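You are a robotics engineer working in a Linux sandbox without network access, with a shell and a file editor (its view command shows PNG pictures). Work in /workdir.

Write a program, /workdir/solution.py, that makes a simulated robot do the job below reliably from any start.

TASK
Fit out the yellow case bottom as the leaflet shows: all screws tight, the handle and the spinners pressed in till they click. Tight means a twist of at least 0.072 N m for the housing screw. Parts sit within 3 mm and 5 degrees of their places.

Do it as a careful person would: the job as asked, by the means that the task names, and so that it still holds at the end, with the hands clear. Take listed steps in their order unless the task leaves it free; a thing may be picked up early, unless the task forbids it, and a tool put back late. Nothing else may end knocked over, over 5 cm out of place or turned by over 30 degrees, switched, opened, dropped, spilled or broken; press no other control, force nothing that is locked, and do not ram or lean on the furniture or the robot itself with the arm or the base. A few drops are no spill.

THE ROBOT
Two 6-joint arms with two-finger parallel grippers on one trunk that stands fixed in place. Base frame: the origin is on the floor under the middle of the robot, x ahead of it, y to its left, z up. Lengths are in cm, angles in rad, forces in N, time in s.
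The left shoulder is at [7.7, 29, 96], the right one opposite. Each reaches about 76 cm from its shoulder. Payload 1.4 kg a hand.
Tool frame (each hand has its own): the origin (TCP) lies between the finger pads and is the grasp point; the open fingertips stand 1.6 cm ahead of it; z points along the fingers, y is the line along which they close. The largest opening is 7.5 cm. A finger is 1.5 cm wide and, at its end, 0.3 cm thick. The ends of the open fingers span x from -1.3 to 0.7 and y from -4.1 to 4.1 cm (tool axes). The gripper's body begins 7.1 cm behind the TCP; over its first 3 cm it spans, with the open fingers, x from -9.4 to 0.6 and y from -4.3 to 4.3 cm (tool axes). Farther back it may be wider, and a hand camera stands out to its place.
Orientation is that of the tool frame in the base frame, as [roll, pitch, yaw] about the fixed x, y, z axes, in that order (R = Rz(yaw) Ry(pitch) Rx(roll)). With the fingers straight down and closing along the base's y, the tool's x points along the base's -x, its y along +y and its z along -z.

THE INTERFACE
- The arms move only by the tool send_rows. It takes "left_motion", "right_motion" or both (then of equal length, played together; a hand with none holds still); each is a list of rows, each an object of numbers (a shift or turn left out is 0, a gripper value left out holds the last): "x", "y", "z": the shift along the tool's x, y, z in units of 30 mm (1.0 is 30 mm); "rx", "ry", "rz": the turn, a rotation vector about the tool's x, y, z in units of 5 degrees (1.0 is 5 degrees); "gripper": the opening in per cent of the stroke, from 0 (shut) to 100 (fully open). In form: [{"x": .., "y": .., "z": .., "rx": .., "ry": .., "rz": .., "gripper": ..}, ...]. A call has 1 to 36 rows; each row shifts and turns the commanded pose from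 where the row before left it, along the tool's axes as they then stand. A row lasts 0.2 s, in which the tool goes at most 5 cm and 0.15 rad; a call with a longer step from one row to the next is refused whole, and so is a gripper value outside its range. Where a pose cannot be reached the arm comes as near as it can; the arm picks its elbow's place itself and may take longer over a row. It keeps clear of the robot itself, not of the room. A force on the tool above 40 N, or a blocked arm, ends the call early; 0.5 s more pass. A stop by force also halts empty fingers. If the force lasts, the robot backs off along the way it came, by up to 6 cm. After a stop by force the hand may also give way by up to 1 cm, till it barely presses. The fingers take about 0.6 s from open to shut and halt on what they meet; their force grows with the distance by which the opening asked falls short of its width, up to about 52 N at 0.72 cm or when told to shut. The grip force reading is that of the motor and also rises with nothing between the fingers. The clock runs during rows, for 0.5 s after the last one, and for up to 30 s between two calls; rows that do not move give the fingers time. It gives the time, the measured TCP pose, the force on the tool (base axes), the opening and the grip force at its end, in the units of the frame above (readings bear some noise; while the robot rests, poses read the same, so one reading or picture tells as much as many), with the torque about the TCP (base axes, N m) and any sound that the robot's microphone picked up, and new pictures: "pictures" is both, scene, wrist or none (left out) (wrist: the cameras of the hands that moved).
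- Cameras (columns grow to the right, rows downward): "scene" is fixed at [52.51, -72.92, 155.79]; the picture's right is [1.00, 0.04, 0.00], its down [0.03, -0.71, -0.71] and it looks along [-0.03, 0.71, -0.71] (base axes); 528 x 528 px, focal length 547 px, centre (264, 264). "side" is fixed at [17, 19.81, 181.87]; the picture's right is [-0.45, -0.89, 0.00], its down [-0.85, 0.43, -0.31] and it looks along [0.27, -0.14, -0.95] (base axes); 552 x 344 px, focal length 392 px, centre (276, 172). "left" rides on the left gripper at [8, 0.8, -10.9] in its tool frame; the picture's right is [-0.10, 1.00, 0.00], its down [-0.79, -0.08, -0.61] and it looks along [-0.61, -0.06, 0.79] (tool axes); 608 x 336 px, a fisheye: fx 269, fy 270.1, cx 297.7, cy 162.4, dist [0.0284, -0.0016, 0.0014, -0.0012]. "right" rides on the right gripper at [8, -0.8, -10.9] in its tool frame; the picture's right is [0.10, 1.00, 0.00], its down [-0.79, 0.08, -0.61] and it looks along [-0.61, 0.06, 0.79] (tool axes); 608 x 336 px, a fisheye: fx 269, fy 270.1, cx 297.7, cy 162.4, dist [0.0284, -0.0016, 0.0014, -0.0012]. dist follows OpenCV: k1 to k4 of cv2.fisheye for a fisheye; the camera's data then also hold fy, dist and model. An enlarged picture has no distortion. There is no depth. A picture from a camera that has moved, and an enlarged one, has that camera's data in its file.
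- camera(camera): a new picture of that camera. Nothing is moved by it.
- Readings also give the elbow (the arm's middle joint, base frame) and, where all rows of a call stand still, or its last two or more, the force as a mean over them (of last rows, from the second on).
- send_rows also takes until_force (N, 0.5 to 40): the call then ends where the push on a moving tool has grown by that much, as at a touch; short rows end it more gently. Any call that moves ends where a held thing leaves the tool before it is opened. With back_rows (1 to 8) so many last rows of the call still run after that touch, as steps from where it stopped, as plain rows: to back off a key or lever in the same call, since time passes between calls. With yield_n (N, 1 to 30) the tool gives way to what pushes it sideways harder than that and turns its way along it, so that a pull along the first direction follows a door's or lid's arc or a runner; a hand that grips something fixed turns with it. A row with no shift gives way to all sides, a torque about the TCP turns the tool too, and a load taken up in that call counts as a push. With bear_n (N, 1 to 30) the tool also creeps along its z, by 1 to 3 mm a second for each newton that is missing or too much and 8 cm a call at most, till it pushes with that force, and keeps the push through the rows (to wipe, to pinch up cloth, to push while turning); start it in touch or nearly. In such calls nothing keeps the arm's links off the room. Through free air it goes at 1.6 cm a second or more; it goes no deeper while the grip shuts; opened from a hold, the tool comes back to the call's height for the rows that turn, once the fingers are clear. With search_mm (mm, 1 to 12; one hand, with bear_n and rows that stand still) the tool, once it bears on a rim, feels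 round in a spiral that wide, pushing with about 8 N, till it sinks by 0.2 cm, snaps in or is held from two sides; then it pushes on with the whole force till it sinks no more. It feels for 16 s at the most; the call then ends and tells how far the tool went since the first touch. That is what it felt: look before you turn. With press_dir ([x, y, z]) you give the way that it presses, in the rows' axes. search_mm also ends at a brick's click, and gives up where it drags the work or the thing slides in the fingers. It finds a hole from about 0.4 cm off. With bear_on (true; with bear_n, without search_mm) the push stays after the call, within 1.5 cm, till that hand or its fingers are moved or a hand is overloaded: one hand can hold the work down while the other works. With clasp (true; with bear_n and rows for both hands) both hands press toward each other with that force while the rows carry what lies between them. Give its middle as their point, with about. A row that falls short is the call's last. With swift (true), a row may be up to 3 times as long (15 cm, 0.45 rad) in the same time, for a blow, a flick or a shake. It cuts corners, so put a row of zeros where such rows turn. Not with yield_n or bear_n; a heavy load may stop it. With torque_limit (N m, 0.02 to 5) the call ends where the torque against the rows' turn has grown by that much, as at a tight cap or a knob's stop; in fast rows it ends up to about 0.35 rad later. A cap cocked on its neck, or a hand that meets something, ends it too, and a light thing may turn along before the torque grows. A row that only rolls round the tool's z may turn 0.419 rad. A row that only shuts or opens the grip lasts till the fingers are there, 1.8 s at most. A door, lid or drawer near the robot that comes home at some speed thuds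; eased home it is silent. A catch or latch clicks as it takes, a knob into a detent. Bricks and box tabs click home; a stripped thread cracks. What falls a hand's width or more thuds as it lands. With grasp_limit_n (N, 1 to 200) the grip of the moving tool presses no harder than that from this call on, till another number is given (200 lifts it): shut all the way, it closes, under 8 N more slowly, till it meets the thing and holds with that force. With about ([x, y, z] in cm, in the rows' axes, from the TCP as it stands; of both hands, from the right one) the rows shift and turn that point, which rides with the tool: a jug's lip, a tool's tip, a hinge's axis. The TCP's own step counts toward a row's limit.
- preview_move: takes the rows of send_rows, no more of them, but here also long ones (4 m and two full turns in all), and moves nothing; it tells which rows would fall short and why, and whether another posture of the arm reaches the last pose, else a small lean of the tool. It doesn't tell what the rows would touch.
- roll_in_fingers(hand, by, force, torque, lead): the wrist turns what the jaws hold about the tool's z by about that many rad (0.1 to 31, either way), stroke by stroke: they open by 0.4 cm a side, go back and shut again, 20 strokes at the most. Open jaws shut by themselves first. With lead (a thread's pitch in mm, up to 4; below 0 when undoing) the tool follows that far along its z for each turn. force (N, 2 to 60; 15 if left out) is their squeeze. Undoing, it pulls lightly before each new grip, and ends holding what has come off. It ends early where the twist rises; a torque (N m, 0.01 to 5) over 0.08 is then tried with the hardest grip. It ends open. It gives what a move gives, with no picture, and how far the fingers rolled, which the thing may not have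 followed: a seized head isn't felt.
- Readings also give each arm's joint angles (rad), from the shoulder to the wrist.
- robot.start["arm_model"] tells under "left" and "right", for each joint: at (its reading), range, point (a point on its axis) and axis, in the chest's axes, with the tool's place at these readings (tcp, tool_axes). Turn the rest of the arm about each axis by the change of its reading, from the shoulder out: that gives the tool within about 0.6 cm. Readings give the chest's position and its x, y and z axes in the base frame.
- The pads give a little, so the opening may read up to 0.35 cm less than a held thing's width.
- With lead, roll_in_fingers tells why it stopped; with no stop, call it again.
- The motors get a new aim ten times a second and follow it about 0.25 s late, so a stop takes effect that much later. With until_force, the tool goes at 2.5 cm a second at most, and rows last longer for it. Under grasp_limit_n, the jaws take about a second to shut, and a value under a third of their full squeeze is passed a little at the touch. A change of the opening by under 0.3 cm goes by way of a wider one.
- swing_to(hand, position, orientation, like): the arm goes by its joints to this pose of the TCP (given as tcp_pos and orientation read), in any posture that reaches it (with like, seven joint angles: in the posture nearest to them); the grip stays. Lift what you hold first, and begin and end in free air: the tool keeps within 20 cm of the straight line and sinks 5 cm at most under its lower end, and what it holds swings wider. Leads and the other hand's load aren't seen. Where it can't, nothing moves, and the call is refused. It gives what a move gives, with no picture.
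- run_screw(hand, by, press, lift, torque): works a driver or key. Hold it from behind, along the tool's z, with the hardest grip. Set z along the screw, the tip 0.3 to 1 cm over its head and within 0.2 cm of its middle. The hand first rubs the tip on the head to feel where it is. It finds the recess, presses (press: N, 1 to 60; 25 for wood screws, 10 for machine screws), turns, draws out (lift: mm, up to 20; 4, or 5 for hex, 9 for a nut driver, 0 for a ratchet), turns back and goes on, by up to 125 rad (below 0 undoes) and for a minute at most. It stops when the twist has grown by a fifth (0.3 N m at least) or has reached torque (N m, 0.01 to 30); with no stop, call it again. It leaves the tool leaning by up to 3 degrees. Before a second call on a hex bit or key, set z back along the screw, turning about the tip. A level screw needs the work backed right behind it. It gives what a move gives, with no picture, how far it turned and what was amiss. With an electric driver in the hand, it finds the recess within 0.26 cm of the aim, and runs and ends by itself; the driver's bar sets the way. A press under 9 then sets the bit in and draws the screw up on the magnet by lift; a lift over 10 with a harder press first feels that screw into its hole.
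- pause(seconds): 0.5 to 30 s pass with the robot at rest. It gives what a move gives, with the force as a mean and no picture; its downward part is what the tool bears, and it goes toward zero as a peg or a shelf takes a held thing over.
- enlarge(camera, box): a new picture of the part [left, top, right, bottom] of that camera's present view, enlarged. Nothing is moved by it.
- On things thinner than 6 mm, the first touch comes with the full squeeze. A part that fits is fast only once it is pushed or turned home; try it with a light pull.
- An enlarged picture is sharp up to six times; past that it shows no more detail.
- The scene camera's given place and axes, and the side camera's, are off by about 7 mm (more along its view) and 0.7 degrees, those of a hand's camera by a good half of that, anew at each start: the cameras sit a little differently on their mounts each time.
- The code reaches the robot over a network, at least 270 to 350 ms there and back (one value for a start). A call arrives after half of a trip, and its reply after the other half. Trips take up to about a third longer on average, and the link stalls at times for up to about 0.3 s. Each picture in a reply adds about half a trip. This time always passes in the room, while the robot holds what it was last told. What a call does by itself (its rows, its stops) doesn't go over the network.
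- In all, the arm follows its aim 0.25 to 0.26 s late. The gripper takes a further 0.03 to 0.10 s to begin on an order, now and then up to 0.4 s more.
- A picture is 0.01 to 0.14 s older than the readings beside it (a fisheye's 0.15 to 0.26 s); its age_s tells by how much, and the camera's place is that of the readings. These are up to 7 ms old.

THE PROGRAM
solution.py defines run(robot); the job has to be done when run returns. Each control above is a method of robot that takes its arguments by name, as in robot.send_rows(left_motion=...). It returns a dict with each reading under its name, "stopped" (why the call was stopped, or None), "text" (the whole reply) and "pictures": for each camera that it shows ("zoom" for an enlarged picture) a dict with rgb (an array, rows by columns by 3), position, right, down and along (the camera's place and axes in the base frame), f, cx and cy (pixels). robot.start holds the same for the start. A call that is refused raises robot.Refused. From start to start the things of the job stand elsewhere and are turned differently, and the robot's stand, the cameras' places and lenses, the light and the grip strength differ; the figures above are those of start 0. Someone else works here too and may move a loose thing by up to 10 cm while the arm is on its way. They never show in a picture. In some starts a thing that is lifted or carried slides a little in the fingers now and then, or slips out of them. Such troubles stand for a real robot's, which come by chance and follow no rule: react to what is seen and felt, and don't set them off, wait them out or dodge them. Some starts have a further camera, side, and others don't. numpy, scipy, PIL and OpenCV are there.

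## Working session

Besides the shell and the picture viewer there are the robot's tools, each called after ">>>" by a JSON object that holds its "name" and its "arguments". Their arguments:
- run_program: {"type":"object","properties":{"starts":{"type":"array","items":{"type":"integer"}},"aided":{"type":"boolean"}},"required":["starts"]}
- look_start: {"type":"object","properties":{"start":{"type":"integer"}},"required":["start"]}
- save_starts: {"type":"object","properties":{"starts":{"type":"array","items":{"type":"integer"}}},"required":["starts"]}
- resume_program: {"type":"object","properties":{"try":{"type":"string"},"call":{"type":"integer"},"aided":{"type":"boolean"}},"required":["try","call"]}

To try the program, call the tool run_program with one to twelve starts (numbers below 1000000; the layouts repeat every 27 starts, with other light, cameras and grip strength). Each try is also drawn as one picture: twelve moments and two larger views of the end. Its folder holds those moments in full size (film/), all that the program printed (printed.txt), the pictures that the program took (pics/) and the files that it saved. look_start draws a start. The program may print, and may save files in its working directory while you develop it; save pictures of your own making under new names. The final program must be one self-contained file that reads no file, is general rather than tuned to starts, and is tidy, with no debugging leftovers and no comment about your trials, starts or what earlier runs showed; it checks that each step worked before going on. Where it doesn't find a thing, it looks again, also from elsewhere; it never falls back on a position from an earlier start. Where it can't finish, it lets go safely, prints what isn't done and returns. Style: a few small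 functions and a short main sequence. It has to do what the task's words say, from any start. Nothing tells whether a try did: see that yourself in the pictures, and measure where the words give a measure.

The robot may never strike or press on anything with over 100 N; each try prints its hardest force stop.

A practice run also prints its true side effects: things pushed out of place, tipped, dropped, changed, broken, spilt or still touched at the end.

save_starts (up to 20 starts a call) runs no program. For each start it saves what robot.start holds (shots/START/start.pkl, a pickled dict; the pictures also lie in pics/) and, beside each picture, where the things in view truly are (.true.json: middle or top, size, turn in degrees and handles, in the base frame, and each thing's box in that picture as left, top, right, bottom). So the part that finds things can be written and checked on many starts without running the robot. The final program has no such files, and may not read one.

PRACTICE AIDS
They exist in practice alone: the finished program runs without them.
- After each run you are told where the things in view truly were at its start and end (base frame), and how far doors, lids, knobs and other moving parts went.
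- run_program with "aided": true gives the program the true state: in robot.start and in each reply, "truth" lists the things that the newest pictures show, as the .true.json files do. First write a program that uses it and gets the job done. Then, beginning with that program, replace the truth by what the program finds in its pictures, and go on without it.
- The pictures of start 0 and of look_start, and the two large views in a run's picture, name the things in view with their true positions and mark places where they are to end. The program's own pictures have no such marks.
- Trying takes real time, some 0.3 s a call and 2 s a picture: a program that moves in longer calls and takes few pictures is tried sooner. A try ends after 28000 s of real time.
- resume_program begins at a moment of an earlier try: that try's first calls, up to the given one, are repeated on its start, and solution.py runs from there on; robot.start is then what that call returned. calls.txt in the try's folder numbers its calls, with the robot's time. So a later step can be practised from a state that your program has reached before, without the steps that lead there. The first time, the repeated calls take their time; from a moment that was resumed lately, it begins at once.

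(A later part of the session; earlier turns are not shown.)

```bash
cd /workdir && cat src/f_plan.py src/g_act.py
```

```text
# ---------------------------------------------------------------- planning how a part gets to its place

class Hold:
    """A way to hold an upright part: where the pads meet it, how far the fingers reach below that, their heading and gap."""

    tilts = np.arange(0, 58, 3) * DEG

    def __init__(self, point, drop, heading, width, cost=0.0):
        self.point, self.drop, self.heading, self.width, self.cost = np.array(point), drop, heading * DEG, width, cost
        self.opening = min(WIDE, width + (1.5 if width > 1 else 0.8))

    def tool(self, tilt):
        """The tool's pose in the part's axes."""
        back = self.drop * np.tan(tilt)
        ahead = (min(self.drop / np.tan(tilt + 1e-6), 1.2 / np.cos(tilt) - back) - back) / 2
        return flat(*self.point, self.heading) @ hand((-ahead, 0, -self.drop), 0, tilt) @ pose((-0.6, 0, -1.6))


class AnyHold(Hold):
    """A hold from any side, for a part that has fallen over; pad is the (x, z) of the pads' point in the tool frame."""

    tilts = np.arange(-126, 127, 6) * DEG

    def __init__(self, point, pad, heading, width, cost=0.5):
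        super().__init__(point, 0.0, heading, width, cost)
        self.pad = pad

    def tool(self, tilt):
        return hand(self.point, self.heading, tilt) @ pose((-self.pad[0], 0, -self.pad[1]))


class Spot:
    """A place for a part: its pose in the axes of the thing that bears it (None: the table), and how deep it goes in there."""

    def __init__(self, base, local, depth=0.0):
        self.base, self.local, self.depth = base, local, depth

    @property
    def T(self):
        return self.local if self.base is None else self.base.T @ self.local


HOLDS = {"housing": [Hold((BORE_X, 0, 1.6), 0.75, k * 90, 4.5) for k in (-1, 1)] + [Hold((1.2, 0, 1.5), 0.7, k, 5.6, 0.3) for k in (0, 180)]
         + [Hold((BORE_X, -k * 1.7, 1.8), 0.6, k * 90, 4.5, 0.4) for k in (-1, 1)],
         "handle": [Hold((x, 0, 2.8), 1.0, 0, 2.4, -0.1 * x) for x in (0, -1.5, -3)],
         "screw": [Hold((0, 0, 0.2), 0.3, 0, 0.9)],
         "bush": [Hold((0, 0, 0.2), 0.4, 0, 2.6)],
         "spinner": [Hold(AXLE, 2.0, k, 5.0) for k in (-90, 90)] + [Hold((1.0, 0, 3.8), 1.5, k, 4.3) for k in (0, 180)]}
ANY_HOLDS = {"housing": [AnyHold((BORE_X, 0, 1.1), (-0.1, 1.0), k, 5.6) for k in (0, 180)], "handle": [],
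             "screw": [AnyHold((0, 0, 0.2), pad, 0, 0.9) for pad in ((-0.1, 1.45), (0.25, 1.42))],
             "bush": [AnyHold((0, 0, 0.2), (-0.1, 1.2), 0, 2.6)],
             "spinner": [AnyHold(AXLE, (-0.6, 0), k, 5.0 if k % 180 else 4.3) for k in (0, 90, 180, 270)]
             + [AnyHold(AXLE, (-0.3, 1.4), k, 5.0, 0.9) for k in (90, 270)]}
ROUND = ("screw", "bush")
NEAREST = 36  # nearer to the robot than this, nothing is put on the table
RESTS = {"housing": [(0, 0, 0), (180, 0, 0), (0, 90, 0), (90, 0, 0), (-90, 0, 0)], "handle": [(0, 0, 0), (90, 0, 0), (180, 0, 0)],
         "screw": [(0, 0, 0), (180, 0, 0), (0, 78, 0)], "bush": [(0, 0, 0), (0, 67, 0), (180, 0, 0)],
         "spinner": [(0, 51, 0), (0, -99, 0), (90, 0, 0), (-90, 0, 0)]}


def like_poses(name, T):
    """The poses in which a part looks the same as at T."""
    count, level = (18, np.arctan2(T[2, 1], T[2, 0])) if name in ROUND else (1 + (name == "handle"), 0)
    return np.array([T @ flat(yaw=level + 2 * np.pi * k / count) for k in range(count)])


def yaws_for(name, T, step):
    """Turns about the vertical, so many degrees apart, as far as they make a difference to a part that lies like T."""
    return [flat(yaw=yaw * DEG) for yaw in range(0, 1 if name in ROUND and abs(T[2, 2]) > 0.99 else 360, step)]


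def rests(part):
    """The ways in which a part can lie on a level surface: its pose with its middle at the origin, and half its height."""
    for turn in RESTS[part.name]:
        T = pose(turn=np.array(turn) * DEG)
        points = apply(T, part.shape.points)
        yield pose(-(points.min(axis=0) + points.max(axis=0)) / 2) @ T, np.ptp(points[:, 2]) / 2


def bare_places(bench, part):
    """Close in front of each arm, the place on the table with the most room round it."""
    picture = bench.robot.start["pictures"]["scene"]
    view, rings = View(picture, camera_pose(picture)), lathe([(radius, 0) for radius in (1, 2, 3, 4.5, 7)], sides=12)
    for arm in bench.arms:
        places = box(np.arange(NEAREST, NEAREST + 11), arm.chain.points[0][1] + np.arange(-24, 25, 2), (bench.table,))
        bare = sample(view.tones, view.project(places[:, None] + rings[:48]))[..., BLUE].mean(axis=1)
        free = (bench.clearance((places[:, None] + rings + UP)[:, :, None], [part]) > 0.9).mean(axis=1)
        yield places[np.argmax(bare + free - 0.01 * np.linalg.norm(places - arm.chain.points[0], axis=1))]


def stands(bench, part, further):
    """Free places where a part can be set down on its way, to be taken anew; further ones are in its rack and on the table."""
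    name, case = part.name, bench.named("case")[0]
    base_name, depth, seats = {"screw": ("housing", FLANGE, [flat(HOLE_X, 0, 1.14)]), "spinner": ("bush", 1.5, [flat(z=0.7)]),
                               "bush": ("case", 0, [flat(x, -6, DECK + 1.2) for x in (-3, 3)])}.get(name, ("case", 0, [flat(0, -5.5, DECK)]))
    spots = [Spot(base, seat @ turn, depth) for base in bench.named(base_name) if base.fitted or base is case
             for seat in seats for turn in yaws_for(name, seat, 360 if name == "handle" else 30)]
    if further:
        spots += [Spot(rack, slot @ turn, rack.shape.high[2] - slot[2, 3] - part.shape.low[2]) for rack in bench.named(name + " rack")
                  for slot in STOCK[rack.name][4] for turn in yaws_for(name, slot, 60)]
        spots += [Spot(None, flat(*place + height * UP) @ turn @ T) for place in bare_places(bench, part)
                  for T, height in list(rests(part))[2 * (name == "screw"):] for turn in yaws_for(name, T, 45)]
    return [spot for spot in spots
            if bench.clearance(apply(raised(spot.T, 0.5), part.shape.points[::5]), [part] + bench.bearers(spot.base)) > 0.3]


def strain(bench, arm, poses, rise, opening, without):
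    """How awkward it is for an arm to rise from each tool pose; infinite where that is out of reach or too near anything."""
    outward, incline = poses[:, :2, 3] - arm.chain.points[0][:2], np.abs(poses[:, 2, 1])
    askew = 1 - np.sum(unit(outward) * np.c_[poses[:, 1, 1], -poses[:, 0, 1]], axis=1)
    wrist = np.linalg.norm(outward - 17 * poses[:, :2, 2], axis=1)
    costs, index = np.full(len(poses), np.inf), np.flatnonzero((askew < 1.4) & (wrist < 60) & (poses[:, 2, 2] < -0.25) & (incline < 0.5))
    q, short = arm.chain.inverse(np.r_[poses[index], raised(poses[index], rise)], rounds=12, elbow=STRETCHED)
    q, short = q.reshape(2, -1, 6), short.reshape(2, -1).max(axis=0)
    margin, elbow = np.minimum(q - arm.chain.limits[0], arm.chain.limits[1] - q).min(axis=(0, 2)), q[..., 2].min(axis=0)
    ok = (short < 0.02) & (margin > 0.12) & (elbow > STRETCHED + 0.05)
    if ok.any():
        index = index[ok]
        ends, body = (bench.clearance(placed(poses[index], points), without) for points in hand_points(opening))
        cost = (np.arccos(-0.999999 * poses[index, 2, 2]) / 0.9) ** 4 + 0.18 / (elbow[ok] - 0.5) + 0.03 / margin[ok]
        cost += 0.1 * askew[index] + 3 * incline[index] + 0.3 * (ends < 0.1) + 0.3 / np.maximum(body, 0.1) ** 2
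        costs[index] = np.where((ends > 0.02) & (body > 0.4), cost + bench.whim(len(cost)), np.inf)
    return costs


def ways(bench, holds):
    return [(arm, hold, tilt) for hold in holds for arm in bench.arms for tilt in hold.tilts]


def reaches(bench, name, holds, T, rise, without):
    """For each of the ways to use the holds: the least strain of having a part at T, and the like pose that gives it."""
    likes, rows = like_poses(name, T), []
    for hold in holds:
        poses = np.array([likes @ hold.tool(tilt) for tilt in hold.tilts]).reshape(-1, 4, 4)
        focus = apply(T, hold.point) - hold.drop * UP
        for arm in bench.arms:
            costs = strain(bench, arm, poses, rise, hold.opening, without) + hold.cost
            ok = np.flatnonzero(costs < np.inf)
            lines = focus + unit(placed(poses[ok], CAMERA[None]) - focus) * np.arange(0.8, 6, 0.5)[:, None]
            costs[ok] += bench.clearance(lines, without) < 0.2
            rows += list(costs.reshape(len(hold.tilts), -1))
    return np.min(rows, axis=1), likes[np.argmin(rows, axis=1)]


def plan(bench, parts, goal):
    """The first hop of the cheapest way, if any, for one of the parts to the goal: part, arm, hold, tilt, spot, and its turn there."""
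    name, stray = parts[0].name, parts[0].stray
    holds, spots = HOLDS[name] + ANY_HOLDS[name] * stray, [goal] + stands(bench, parts[0], stray)
    ends = [reaches(bench, name, holds, spot.T, goal.depth + 1, parts if len(parts) == 1 else []) for spot in spots]
    starts = [reaches(bench, name, holds, part.T, goal.depth + 1, [part]) for part in parts]
    leaving = np.array([costs for costs, _ in ends])
    arriving, onward = leaving + [[1 + (spot.base is None)] for spot in spots], np.r_[0, np.full(len(spots) - 1, np.inf)]
    for _ in range(4):
        onward = np.minimum(onward, (leaving + (arriving + onward[:, None]).min(axis=0)).min(axis=1))
    totals = np.array([costs + arriving + onward[:, None] + bench.whim() for costs, _ in starts])
    if totals.min() == np.inf:
        return None
    i, j, k = np.unravel_index(totals.argmin(), totals.shape)
    part, start = parts[i], starts[i][1][k]
    part.local, part.T = part.local @ inv(part.T) @ start if part.base else None, start
    arm, hold, tilt = ways(bench, holds)[k]  #L
    log('plan', name, part.T[:3, 3], '->', ends[j][1][k][:3, 3], spots[j].base.name if spots[j].base else 'table', 'goal' * int(j == 0), arm.side, type(hold).__name__, 'tilt %.0f' % (tilt / DEG),  #L
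        'tool z', (start @ hold.tool(tilt))[:3, 2], (ends[j][1][k] @ hold.tool(tilt))[:3, 2], 'incline %.2f' % (start @ hold.tool(tilt))[2, 1], 'cost %.2f' % totals.min())  #L
    return part, *ways(bench, holds)[k], spots[j], inv(spots[j].T) @ ends[j][1][k]


def way_on(bench, arm, goal):
    """Where to put a part that is still held after a setback, if anywhere: the spot, and the part's turn there."""
    part, best = arm.held, (np.inf, None)
    for spot in [goal] + stands(bench, part, True):
        likes = like_poses(part.name, spot.T)
        costs = strain(bench, arm, likes @ inv(arm.grip), spot.depth + 1, arm.hold.opening, [part])
        cost = costs.min() + (2 * bench.setbacks - 6 if spot is goal else (spot.base is None) + 2 * bench.whim())
        if cost < best[0]:
            best = (cost, (spot, inv(spot.T) @ likes[costs.argmin()]))
    return best[1]


# ---------------------------------------------------------------- picking and placing

SQUEEZE = {"housing": 40, "handle": 50, "screw": 30, "bush": 40, "spinner": 50}
PRESS = {"housing": 6, "screw": 6, "handle": 19, "bush": 3, "spinner": 19}
AIM = {"housing": 0.1, "handle": 0.08, "screw": 0.06, "bush": 0.07, "spinner": 0.07}


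class Astray(Trouble):
    """A thing isn't where it was thought to be."""

    def __init__(self, thing):
        super().__init__(f"the {thing.name} isn't where it was")
        thing.lost = True


def slack(thing, again):
    """How far a thing may be from where it is expected, once what it sits on has been measured."""
    if thing.stray:
        spread = loose(0.25, 0, 0.15) if again else loose(0.5, 0, 0.35)
        spread[2, 2] /= 2.5 if thing.base and thing.name in ROUND else 1
        spread[3:, 3:] = thing.T[:3, :3] * (4, 4, 0.3 if thing.name in ROUND else 4) * DEG
        return spread
    if thing.base is None:
        return loose(0.2, 0.6, 0.12, 0.25) if again else loose(0.5, 1.5 if thing.name == "case" else 3, 0.3, 0.4)
    if thing.name == "screw" and thing.base.name == "housing":
        return loose(0.04, 1, 0.2, 0.3 if thing.fitted else 3)
    if thing.fitted:
        return loose(0.12, 1.5, 0.03, 0.3)
    return loose(0.3, 3, 0.03, 0.3) if thing.base.name == "case" else loose(0.12, 3, 0.1, 1 + (thing.name == "spinner"))


def best_swing(view, T):
    """Fit a spinner whose wheels are at T while its stem may have swung round them."""
    tried = []
    for swing in range(-75, 76, 25):
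        guess = T @ pose(AXLE, (0, swing * DEG, 0)) @ pose(-AXLE)
        found = best_fit([view], SPINNER, guess, seen_from(apply(T, AXLE), guess, 0.1, 8), tries=0)
        tried.append(((found[1] - 0.4) * len(Outline(view, SPINNER, found[0]).points) - 0.1 * abs(swing), found))
    return max(tried, key=itemgetter(0))[1]


def sight(bench, arm, thing, point, again=False):
    """Measure afresh where a thing is, and all that it sits on, in pictures round a point."""
    view, doubt = None, np.zeros((6, 6))
    for other in bench.bearers(thing):
        if view is None or other.name == "screw":
            view = bench.look(arm, point, 4 if other.name == "screw" else 7)
        prior = other.T if other.stray else other.base.T @ other.local if other.base else other.T if again else bench.upright(other)
        own, lever = slack(other, again), seen_from((other.base or other).T[:3, 3], other.T, 1, 1 / DEG)
        doubt = own @ own.T + lever @ doubt @ lever.T
        enough = 0.6 if other.base or other.stray else 0.65 if other.name == "case" else 0.75
        T, match, covariance = bench.measure(view, other, prior, np.linalg.cholesky(doubt), enough)
        if other.stray and other.name == "spinner" and not again:
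            T, match, _ = best_swing(view, T)
        if match > (0.25 if other.name in ROUND else 0.35 if other.name == "spinner" else 0.45):
            bench.put(other, T)
            doubt = covariance
        elif not other.fitted and (other is thing or view.share_shown(other.shape, prior) > 0.05):
            raise Astray(other)
    return view


def sight_held(bench, arm, view=None, doubt=0.13):
    """Measure how the held part lies between the pads."""
    def spread(across, along, turns):
        axes = (arm.pose @ pose(turn=(0, CAMERA_TILT, 0)))[:3, :3]
        return np.kron(np.eye(2), axes) @ np.diag([across, 0.08, along, *np.multiply(turns, (6, 4, 6) if small else (1, 3, 1)) * DEG])
    part, small, T = arm.held, arm.held.name == "screw", arm.pose @ arm.grip
    if small or view is None:
        view = bench.look(arm, apply(T, part.shape.middle), max(3.5, 0.8 * np.max(part.shape.high - part.shape.low)))
    view.gripper = gripper(arm.pose, arm.width + 0.15)
    found = bench.measure(view, part, T, spread(doubt, 0.13 if small else doubt, doubt / 0.13), 0.6)
    if found[1] < (0.4 if part.name in ROUND else 0.55):
        slid = min(0.7, part.shape.high[2] / 4)
        found = max(found, bench.measure(view, part, raised(T, -slid), spread(slid, slid, (1, 3, 1)), 0.62), key=itemgetter(1))
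    if part.name == "spinner" and (found[1] < 0.5 or doubt > 0.2):
        found = best_swing(view, found[0])
    log('    held', part.name, 'change', gap(T, found[0]) * [1, 1, 1, 57, 57, 57], 'w', arm.width)  #L
    if found[1] > 0.3:
        part.T, arm.grip = found[0], inv(arm.pose) @ found[0]


def headroom(part, T):
    """How far the hand has to rise from T for its fingers to be well over a part."""
    return apply(part.T, part.shape.points)[:, 2].max() - apply(T, box((-0.6, 0.6), (0,), (1.6,)))[:, 2].min() + 1


def peck(arm, T, within, beyond, weights=np.eye(2)):
    """From just above, come down on T and so much beyond, if nothing is in the way."""
    line = arm.fall_line()[0]
    arm.settle(nudged(T, np.r_[-0.9 * line, 0, 0, 0]), within, weights @ np.c_[np.eye(2), line[:2]])
    arm.lower(T[2, 3] - beyond)


def pick(bench, arm, part, hold, tilt):
    """Take hold of a part and lift it a little."""
    def grasp():
        return part.T @ hold.tool(tilt)
    rise, stray = headroom(part, grasp()), part.stray
    bench.travel(arm, raised(grasp(), rise + 1.5), hold.opening + 1)
    sight(bench, arm, part, apply(part.T, hold.point))
    arm.glide(raised(grasp(), max(1.3, rise - 1 + 0.6 * stray)))
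    sight(bench, arm, part, apply(part.T, hold.point), again=True)
    if hold.width < 3:
        arm.set_fingers(hold.opening)
    across = unit(grasp()[:2, 1])
    peck(arm, grasp(), AIM[part.name], 0.25 * (stray and part.name in ROUND), np.array([0.4 * across[::-1] * (1, -1), across]))
    log('   at part', gap(grasp(), arm.pose) * [1, 1, 1, 57, 57, 57])  #L
    if arm.pose[2, 3] < grasp()[2, 3] + max(0.3 + 0.2 * stray, 0.8 * hold.drop):
        arm.set_fingers(0, 7)
        arm.set_fingers(0, SQUEEZE[part.name])
    log('   closed', arm.width, gap(grasp(), arm.pose) * [1, 1, 1, 57, 57, 57], arm.reply[arm.side + '_grip_force'])  #L
    if abs(arm.width - hold.width + 0.1) > min(0.35, hold.width / 4):
        snap(bench, arm, part.T[:3, 3], 5, f'miss{bench.robot.n}')  #L
        arm.set_fingers(hold.opening)
        arm.lift(rise)
        part.lost = stray
        raise Trouble(f"the {part.name} isn't between the fingers")
    middle = apply(inv(arm.pose) @ part.T, hold.point)
    arm.held, arm.hold, arm.grip = part, hold, pose((0, -middle[1], 0)) @ inv(arm.pose) @ part.T
    part.base, part.spot, part.taken, part.stray = None, None, True, False
    arm.lift(2.5)
    sight_held(bench, arm, doubt=0.25 if stray else 0.13)


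def enter(bench, arm, spot, turn):
    """Start the held part into a spot; gives the tool pose that seats it."""
    def seat():
        return spot.T @ turn @ inv(arm.grip)

    def entered():
        log('   entered?', gap(seat(), arm.pose) * [1, 1, 1, 57, 57, 57], 'depth', spot.depth)  #L
        over = gap(seat(), arm.pose)
        return not spot.depth or over[2] < spot.depth - 0.22 and np.linalg.norm(over[:2]) < 0.6
    bench.travel(arm, raised(seat(), spot.depth + 3))
    arm.clicks = 0
    sight_held(bench, arm, sight(bench, arm, spot.base, spot.T[:3, 3]) if spot.base else None)
    for _ in range(6):
        if spot.depth:
            arm.glide(raised(seat(), spot.depth + 1.1))
            sight_held(bench, arm, sight(bench, arm, spot.base, spot.T[:3, 3], again=True))
        peck(arm, raised(seat(), spot.depth + 0.5 * (not spot.base)), AIM[arm.held.name] if spot.depth else 0.3, 0.4 if spot.base else 1.2)
        if not entered():
            arm.bear(arm.pose, [(0, 0, -2.5)] * 6, spot.T[:3, 3], 0.7)
        if entered():
            return seat()
        arm.lift(0.8)
    raise Trouble(f"the {arm.held.name} doesn't go in")


def press(arm, seat, at, most):
    """Push toward the seat, harder whenever that brings nothing, up to so many newtons or till it clicks."""
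    force = 3
    for _ in range(14):
        before = arm.pose[2, 3]
        try:
            arm.bear(raised(seat, before - seat[2, 3] - 0.2), [(0, 0, -force)] * 5, at, 0.7)
        except Trouble:
            break
        log('   press %.0f N: over seat %.2f' % (force, arm.pose[2, 3] - seat[2, 3]), 'clicks', arm.clicks)  #L
        if before - arm.pose[2, 3] < 0.15:
            if force >= most or arm.clicks:
                break
            force = min(most, force + 4)
    arm.bear(arm.pose, [(0, 0, -1)] * 5, at, 0.8)


def place(bench, arm, spot, turn, final):
    """Put the held part on or into a spot, press it home if that is its final place, and take the hand away."""
    part, seat = arm.held, enter(bench, arm, spot, turn)
    if final:
        press(arm, seat, spot.T[:3, 3], PRESS[part.name])
        if not arm.clicks:
            sight_held(bench, arm, sight(bench, arm, spot.base, spot.T[:3, 3], again=True))
        log('  SEATED', part.name, 'over seat %.2f seen %.2f' % (arm.pose[2, 3] - seat[2, 3], part.T[2, 3] - spot.T[2, 3]), 'clicks', arm.clicks)  #L
        if not arm.clicks and part.T[2, 3] > spot.T[2, 3] + 0.2:
            raise Trouble(f"the {part.name} doesn't go home")
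    elif spot.depth:
        arm.lower(seat[2, 3] + 0.4)
        log('  STAGED', part.name, 'over seat %.2f' % (arm.pose[2, 3] - seat[2, 3]), 'clicks', arm.clicks)  #L
    T = spot.T @ turn
    part.T = T if spot.depth else nudged(T, gap(T, part.T) * (1, 1, 0, 0, 0, 1))
    part.base, part.local, part.stray = spot.base, inv(spot.base.T) @ part.T if spot.base else None, not spot.base
    arm.held, part.spot, part.fitted = None, spot, part.name == "spinner" and arm.clicks > 0
    arm.set_fingers(arm.hold.opening)
    arm.lift(headroom(part, arm.pose))
    snap(bench, arm, spot.T[:3, 3], 7, f'put{bench.robot.n}_{part.name}'); truth_of(bench, part)  #L


def let_go(bench, arm):
    """Open a hand that can't go on with its part, low over whatever is under it if the part is still there."""
    part, poses = arm.held, np.array([raised(arm.pose, -depth) for depth in np.arange(0, 40, 0.5)])
    poses = poses[:np.argmax(bench.room(arm, poses) < 0.6) + 1]
    arm.held, part.lost = None, True
    if arm.width > SHUT:
        arm.play(arm.aims(poses))
    part.T = raised(part.T, bench.table + 1 - part.T[2, 3])
    arm.set_fingers(arm.hold.opening)
    arm.lift(4)
```

```bash
cd /workdir && cat src/h_screw.py src/i_find.py
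```

```text
# ---------------------------------------------------------------- turning a screw home

PINCH, PINCH_OPENING = Hold((0, 0, 0.3), 0.2, 0, 0.9), 1.4
TURN = 2 * np.pi
HARD_TURNS = 2.5  # with the hard pinch, from a head that is nearly down till well after the pads slip on it


def longest_stroke(bench, screw):
    """The arm, the tool pose at heading 0 and the headings that give the longest stroke round a screw."""
    headings, hole, strokes = np.arange(150, -151, -5) * DEG, apply(screw.base.T, (HOLE_X, 0, FLANGE)), []
    poses = np.array([flat(*hole, heading) @ PINCH.tool(tilt) for tilt in PINCH.tilts for heading in headings])
    narrow = bench.clearance(placed(raised(poses, 0.3), hand_points(PINCH_OPENING)[0]), [screw]) < 0.2
    for arm in bench.arms:
        costs = np.where(narrow, np.inf, strain(bench, arm, poses, 0.5, PINCH_OPENING, [screw])).reshape(len(PINCH.tilts), -1)
        for tilt, row in zip(PINCH.tilts, costs):
            for first, end in np.flatnonzero(np.diff(np.r_[0, row < np.inf, 0])).reshape(-1, 2):
                if end - first > 2:
                    strokes.append((np.log(min(end - first, 25)) - row[first:end].mean(), arm, PINCH.tool(tilt), headings[first:end][:25]))
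    if not strokes:
        raise Trouble("a screw is out of reach")
    return max(strokes, key=itemgetter(0))[1:]


def turn_screw(arm, axis, angle, force, hard):
    """Pinch the head and turn it clockwise, pushing with a force; tells whether the pads stayed on it."""
    start, steps = arm.pose, 1 + int(angle / (0.08 if hard else 0.12))
    axis = axis - start[:3, 1] * ((axis - start[:3, 3]) @ start[:3, 1])
    poses = np.array([flat(*axis, -a) @ flat(*-axis) @ start for a in np.linspace(0, angle, steps + 1)])
    try:
        arm.play([arm.aim, *arm.leading(poses, force, axis)], 0, grasp_limit_n=38 if hard else 20)
    except Trouble:
        return False
    log('    turn t%.0f' % CLOCK[0], gap(poses[-1], arm.pose) * DD, 'F', arm.force, 'w', arm.width, 'q2 %.2f' % arm.q[2], arm.reply[arm.side + '_grip_force'])  #L
    return 0.6 < arm.width < 1.1


def tighten(bench, screw):
    """Run a screw down by strokes of the fingers, and go on with a hard pinch till they slip on it and it sinks no more."""
    housing, (arm, tool, headings) = screw.base, longest_stroke(bench, screw)
    home, bias, on_head, misses = housing.T, np.zeros(3), False, 0
    rise, seen, turned, hard = screw.local[2, 3] - FLANGE, [], 0.0, 0.0
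    log('tighten', arm.side, 'tilt', np.arccos(-tool[2, 2]) / DEG, headings[[0, -1]] / DEG)  #L

    def hole():
        return apply(housing.T, (HOLE_X, 0, FLANGE))

    def at(heading, height):
        return flat(*hole() + (height + max(0, rise - 0.4)) * UP, heading) @ tool

    def look():
        arm.anchor(arm.aim)
        sight(bench, arm, screw, hole(), on_head)
        screw.local = flat(HOLE_X, 0, (inv(housing.T) @ screw.T)[2, 3])
        screw.fitted |= turned > TURN and screw.local[2, 3] < FLANGE + 0.3
        log('  screw gap %.2f' % (screw.local[2, 3] - FLANGE), 'turned %.2f hard %.2f' % (turned / TURN, hard / TURN), 'hole in tool', apply(inv(arm.pose), hole()), 'creep', (gap(home, housing.T) * DD)[[0, 1, 2, 5]])  #L
        return screw.local[2, 3] - FLANGE
    while turned < 16 * TURN and misses < 5:
        if not on_head:
            bench.travel(arm, at(headings[0], 2.5), PINCH_OPENING)
        if not on_head or turned - seen[-1][0] > (2 if hard else 3):
            rise = look()
            seen.append((turned, rise))
        stuck = turned > 1.3 * TURN and np.interp(seen[-1][0] - 1.3 * TURN, *zip(*seen)) - rise < 0.03
        if stuck and hard > HARD_TURNS * TURN or hard and rise < 0.07 and gap(home, housing.T)[5] < -8 * DEG:
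            return arm.lift(2.5)
        if not on_head:
            peck(arm, at(headings[0], 0), 0.1, 0.2)
        firm = hard > 0 or rise < 0.07 or stuck
        angle = min(headings[0] - headings[-1], 1.05 if firm else np.inf)
        homing = np.clip(1.5 * gap(housing.T, home)[:3], -1.5, 1.5) * (1, 1, 0)
        on_head = turn_screw(arm, hole(), angle, homing - (8 if firm else 5) * UP, firm)
        misses = 0 if on_head else misses + 1
        if on_head:
            turned, hard = turned + angle, (hard + angle) * (firm and rise < 0.2)
            poses = [at(heading, 0.3) for heading in np.linspace(headings[0] - angle, headings[0], 2 + int(angle / 0.12))]
            poses = flat(*bias) @ np.array(poses + [at(headings[0], 0), at(headings[0], -0.2)])
            arm.play([arm.aim, *arm.leading(np.array([arm.pose, *poses]))], PINCH_OPENING)
            miss = gap(arm.pose, at(headings[0], 0))[:3]
            bias, on_head = np.clip(bias + 0.4 * miss * (1, 1, 0), -0.4, 0.4), np.linalg.norm(miss) < 0.45
            log('    back t%.0f' % CLOCK[0], 'miss', miss, 'bias', bias, 'F', arm.force, 'q2 %.2f' % arm.q[2])  #L
        if not on_head:
            arm.set_fingers(PINCH_OPENING)
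            arm.lift(1.5)
    raise Trouble("a screw doesn't get tight") if screw.fitted else Astray(screw)


# ---------------------------------------------------------------- finding a thing that has been moved or has fallen

def oddness(view):
    """How much each pixel differs, from 0 to 1, from the usual colour of the face that it should show."""
    pixels, total = np.dstack(np.meshgrid(*(np.arange(1.0, size, 3) for size in view.size))), view.rgb.sum(axis=2) + 40
    _, tones, normals, which = view.cast(view.others, pixels.reshape(-1, 2))
    faces = np.unique(np.c_[which, tones, np.round(1.5 * normals)], axis=0, return_inverse=True)[1].ravel()
    colours = np.dstack([np.log(total), (view.rgb[..., 0] - view.rgb[..., 2]) / total, np.zeros_like(total)])
    seen, fair = colours[1::3, 1::3].reshape(-1, 3), (which >= 0) | (view.tones[1::3, 1::3, BLUE].ravel() > 0.5)
    usual = np.zeros_like(seen)
    for face in np.unique(faces[fair]):
        usual[faces == face] = np.median(seen[fair & (faces == face)], axis=0)
    leeway = np.c_[0.15 * (tones != DARK), 0 * tones, np.isin(which, range(len(view.gripper)))]
    low, high = (cv2.resize(widen(bound.reshape(len(pixels), -1, 3), np.ones((3, 3))), view.size.tolist())
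                 for widen, bound in ((cv2.erode, usual), (cv2.dilate, usual + leeway)))
    beyond = np.maximum((colours - high) / (0.25, 0.1, 1), (low - colours) / (0.7, 0.1, 1)).max(axis=2)
    grey = np.clip((0.3 - np.abs(colours[..., 1])) / 0.1, 0, 1)
    return (np.clip(2 * beyond - 1.3, 0, 1) * grey * (1 - high[..., 2])).astype(np.float32)


def look_for(bench, arm, part, middle, radius):
    """A view round a point, with a map of where it differs from what the things without the part would give."""
    view = bench.look(arm, middle, radius)
    for thing in bench.things:
        view.others = view.gripper
        if thing.base is None and not thing.lost and view.share_shown(thing.shape, thing.T) > 0.1:
            T, match, _ = bench.measure(view, thing, thing.T, loose(0.5, 1.5, 0.3, 0.4), 0.6)
            if match > 0.45:
                bench.put(thing, T)
    view.others = view.gripper + [(thing.shape, thing.T) for thing in bench.things if thing is not part]
    view.odd = oddness(view)
    return view


def odd_patches(view, middle, size, count):
    """Pixels at the middles of the clearest odd patches of about that size (cm)."""
    width = 0.35 * size * view.focal[0] / np.linalg.norm(middle - view.eye)
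    (yy, xy), (_, xx) = (np.gradient(slope) for slope in np.gradient(cv2.GaussianBlur(view.odd.astype(float), (0, 0), width)))
    pixels, found = np.dstack(np.indices(view.odd.shape)[::-1]), []
    score = (-(xx + yy) / 2 - np.hypot((xx - yy) / 2, xy)) * width ** 2
    score /= 1 + np.sum((pixels - view.project(middle)) ** 2, axis=2) / (0.6 * len(pixels)) ** 2
    while len(found) < count and score.max() > 0.02:
        found.append(pixels.reshape(-1, 2)[score.argmax()].astype(float))
        score[np.linalg.norm(pixels - found[-1], axis=2) < 2.3 * width] = 0
    return found


def overlap(view, shape, T, reach=0):
    """How well the silhouette of a shape fills an odd patch, and the pose, shifted across the view, where it does so best."""
    solids = [view.project(apply(T, points)) for points, _ in shape.solids]
    low, high = np.vstack(solids).min(axis=0), np.vstack(solids).max(axis=0)
    middle, scale, inside = (low + high) / 2, 32 / np.max(high - low), np.zeros((48, 48), np.float32)
    for pixels in solids:
        cv2.fillConvexPoly(inside, cv2.convexHull((((pixels - middle) * scale + 24) * 16).astype(np.int32)), 1, shift=4)
    ring = cv2.dilate(inside, np.ones((13, 13))) - inside
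    patch = cv2.warpAffine(view.odd, np.c_[scale * np.eye(2), 24 + reach - scale * middle], (48 + 2 * reach,) * 2)
    scores = cv2.matchTemplate(patch, inside, cv2.TM_CCORR) / (inside.sum() + cv2.matchTemplate(patch, ring, cv2.TM_CCORR))
    best = np.array(np.unravel_index(scores.argmax(), scores.shape))[::-1] - reach
    rays = view.rays(np.array([middle, middle + best / scale]))
    ends = rays / rays[:, 2:] * (T[2, 3] - view.eye[2])
    return scores.max(), flat(*ends[1] - ends[0]) @ T


def guesses(bench, view, part, middle, size):
    """Poses in which a part could lie at the odd patches of a view: on what is straight under it, or against what is nearest."""
    found = []
    for pixel in odd_patches(view, middle, size, 5):
        line = view.eye + view.rays(pixel[None]) * np.arange(10, 70, 0.1)[:, None]
        room = bench.clearance(line[:, None], [part])
        for T, height in rests(part):
            against, on = np.argmax(room < height), np.argmax(bench.clearance(line[:, None] - height * UP, [part]) < 0)
            for place in line[[k for k in ([on] if on - against < 5 else [on, against]) if k]]:
                tried = [overlap(view, part.shape, flat(*place) @ turn @ T, 14) for turn in yaws_for(part.name, T, 15)]
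                found += [guess for k, guess in enumerate(tried) if guess[0] >= max(tried[k - 1][0], tried[(k + 1) % len(tried)][0])]
    return [T for _, T in sorted(found, key=itemgetter(0), reverse=True)[:20]]


def alike(A, B, distance):
    return np.linalg.norm((A - B)[:3, 3]) < distance and A[:3, 2] @ B[:3, 2] > 0.95


def judge(view, part, T, spread):
    """Fit a fallen part near T; its score is lowered by the way from where it was lost and by earlier finds that led nowhere."""
    T, match, _ = best_fit([view], part.shape, T, spread, 0.5, 1)
    filled = max(overlap(view, part.shape, T)[0], (match - 0.1) * (part.name not in ROUND))
    doubt = 0.008 * np.linalg.norm((T - part.T)[:2, 3]) + 0.1 * sum(alike(T, other, 1.5) for other in part.finds)
    return match + filled + 0.1 * (T[2, 2] > 0.98) - doubt, T


def search(bench, arm, part, middle, turn, seats):
    """The likeliest pose of a fallen part round a point, judged in a wide view and in a closer one, and its score."""
    size, wide, likely = np.cbrt(np.prod(part.shape.high - part.shape.low)), look_for(bench, arm, part, middle, 11), []
    poses = guesses(bench, wide, part, middle, size) + [seat.T for seat in seats if np.linalg.norm((seat.T[:3, 3] - middle)[:2]) < 8]
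    judged = [judge(wide, part, T, loose(0.1 + 0.1 * size, 10, 0.07 * size + 0.05, 3 + 2 * size)) for T in poses]
    if judged and part.name == "spinner":
        judged.append(judge(wide, part, best_swing(wide, max(judged, key=itemgetter(0))[1])[0], loose(0.1, 2)))
    for score, T in sorted(judged, key=itemgetter(0), reverse=True):
        if score > 0.65 and not any(alike(T, other, 0.4) for _, other in likely):
            likely.append((score, T))
    if not likely:
        return 0.0, part.T
    middle = apply(likely[0][1], part.shape.middle)
    mark = bench.landmark(middle) or part
    before, spread = mark.T, loose(0.2 + 0.03 * size, 5, 0.1 + 0.05 * size, 4)
    bench.travel(arm, bench.viewpoint(arm, middle, 18 + size, turn))
    close = look_for(bench, arm, part, middle, 8)
    judged = [(score, judge(close, part, mark.T @ inv(before) @ T, spread)) for score, T in likely[:6]]
    for score, (more, T) in judged: log('   candidate %.2f %.2f' % (score, more), T[:3, 3], 'lean %.0f' % (np.arccos(T[2, 2]) / DEG))  #L
    score, T = max(((score + more, T) for score, (more, T) in judged), key=itemgetter(0))
    return score, best_swing(close, T)[0] if part.name == "spinner" else T


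def note_found(bench, part, T, seats):
    """Note a part at T: in one of the seats, or else astray on whatever bears it."""
    part.finds.append(T)
    part.T, part.base, part.spot, part.taken, part.stray, part.lost = T, bench.landmark(T[:3, 3]), None, True, True, False
    for seat in seats:
        off = inv(seat.T) @ T
        if np.linalg.norm(off[:2, 3]) < 0.3 and -0.8 < off[2, 3] < 0.4 and off[2, 2] > np.cos(7 * DEG):
            part.base, part.spot, part.stray, part.local = seat.base, seat, False, seat.local @ flat(z=min(0, off[2, 3]), yaw=yaw_of(off))
            return
    drops = np.arange(-0.4, 0.4, 0.02)
    points = apply(T, part.shape.points)
    room = bench.clearance(points[points[:, 2] < points[:, 2].min() + 0.2] - drops[:, None, None] * UP, [part])
    if room[0] > 0 > room[-1]:
        part.T = raised(T, -drops[np.argmax(room < 0)])
    part.local = inv(part.base.T) @ part.T if part.base else None


def find_upright(bench, arm, thing, middle):
    """Whether a thing is seen standing on the table round a point; its new pose is noted."""
    is_part, without = thing.name in HOLDS, [thing] + bench.riders(thing)
    for T in pick_out(bench, bench.look(arm), bench.whole(thing), middle, 1, 0.72 if is_part else 0.58, without, [bench.upright(thing)]):
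        about = not is_part and T[:3, 0] @ thing.T[:3, 0] < 0
        bench.put(thing, flat(*T[:2, 3], bench.table, yaw_of(T) + np.pi * about))
        thing.spot, thing.stray, thing.lost = None, False, False
        log('FOUND upright', thing.T[:3, 3], yaw_of(thing.T) / DEG)  #L
    return not thing.lost


def find_again(bench, thing, goal):
    """Look round, from place to place, for a thing that has been moved or has fallen."""
    last, best, is_part = thing.T[:3, 3], (1.5, None), thing.name in HOLDS
    arm = min(bench.arms, key=lambda arm: np.linalg.norm(last - arm.chain.points[0]) - 100 * bool(arm.held))
    seats = [goal] * (thing.name in ROUND) + [spot for spot in stands(bench, thing, True) if spot.depth] if is_part else []
    if is_part:
        thing.base = None
    log('FIND', thing.name, last); truth_of(bench, thing, True)  #L
    for x, y, turn in ((0, 0, 0), (0, 0, -0.7), (-9, 0, 0), (0, 0, 0.7), (0, 11, 0), (0, -11, 0), (9, 0, 0), (-12, 11, 0), (-12, -11, 0), (-19, 0, 0),
                       (8, 14, 0), (8, -14, 0)):
        middle = np.r_[max(last[0] + x, NEAREST - 3), last[1] + y, bench.table + 2]
        turn += 0.5 * (bench.whim() - bench.whim())
        try:
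            bench.travel(arm, bench.viewpoint(arm, middle, 27 if is_part else 34, turn), None if arm.held else WIDE)
            snap(bench, arm, middle, 11, f'lost{bench.robot.n}')  #L
            if (thing.name in STOCK or not is_part) and find_upright(bench, arm, thing, middle):
                return
            if is_part:
                best = max(best, search(bench, arm, thing, middle, -turn or 0.6, seats), key=itemgetter(0))
        except Trouble as trouble:
            log('TROUBLE in search', trouble)  #L
            print(f"While looking for the {thing.name}: {trouble}")
        if best[0] > 2.2:
            break
    if best[1] is None:
        bench.setbacks += 3
        raise Trouble(f"the {thing.name} is not to be found")
    note_found(bench, thing, best[1], seats)
    log('FOUND %.2f' % best[0], thing.T[:3, 3], 'lean %.0f' % (np.arccos(thing.T[2, 2]) / DEG), 'by' if thing.stray else 'in', thing.base and thing.base.name); checkpoint(bench, f'found{bench.robot.n}')  #L
```

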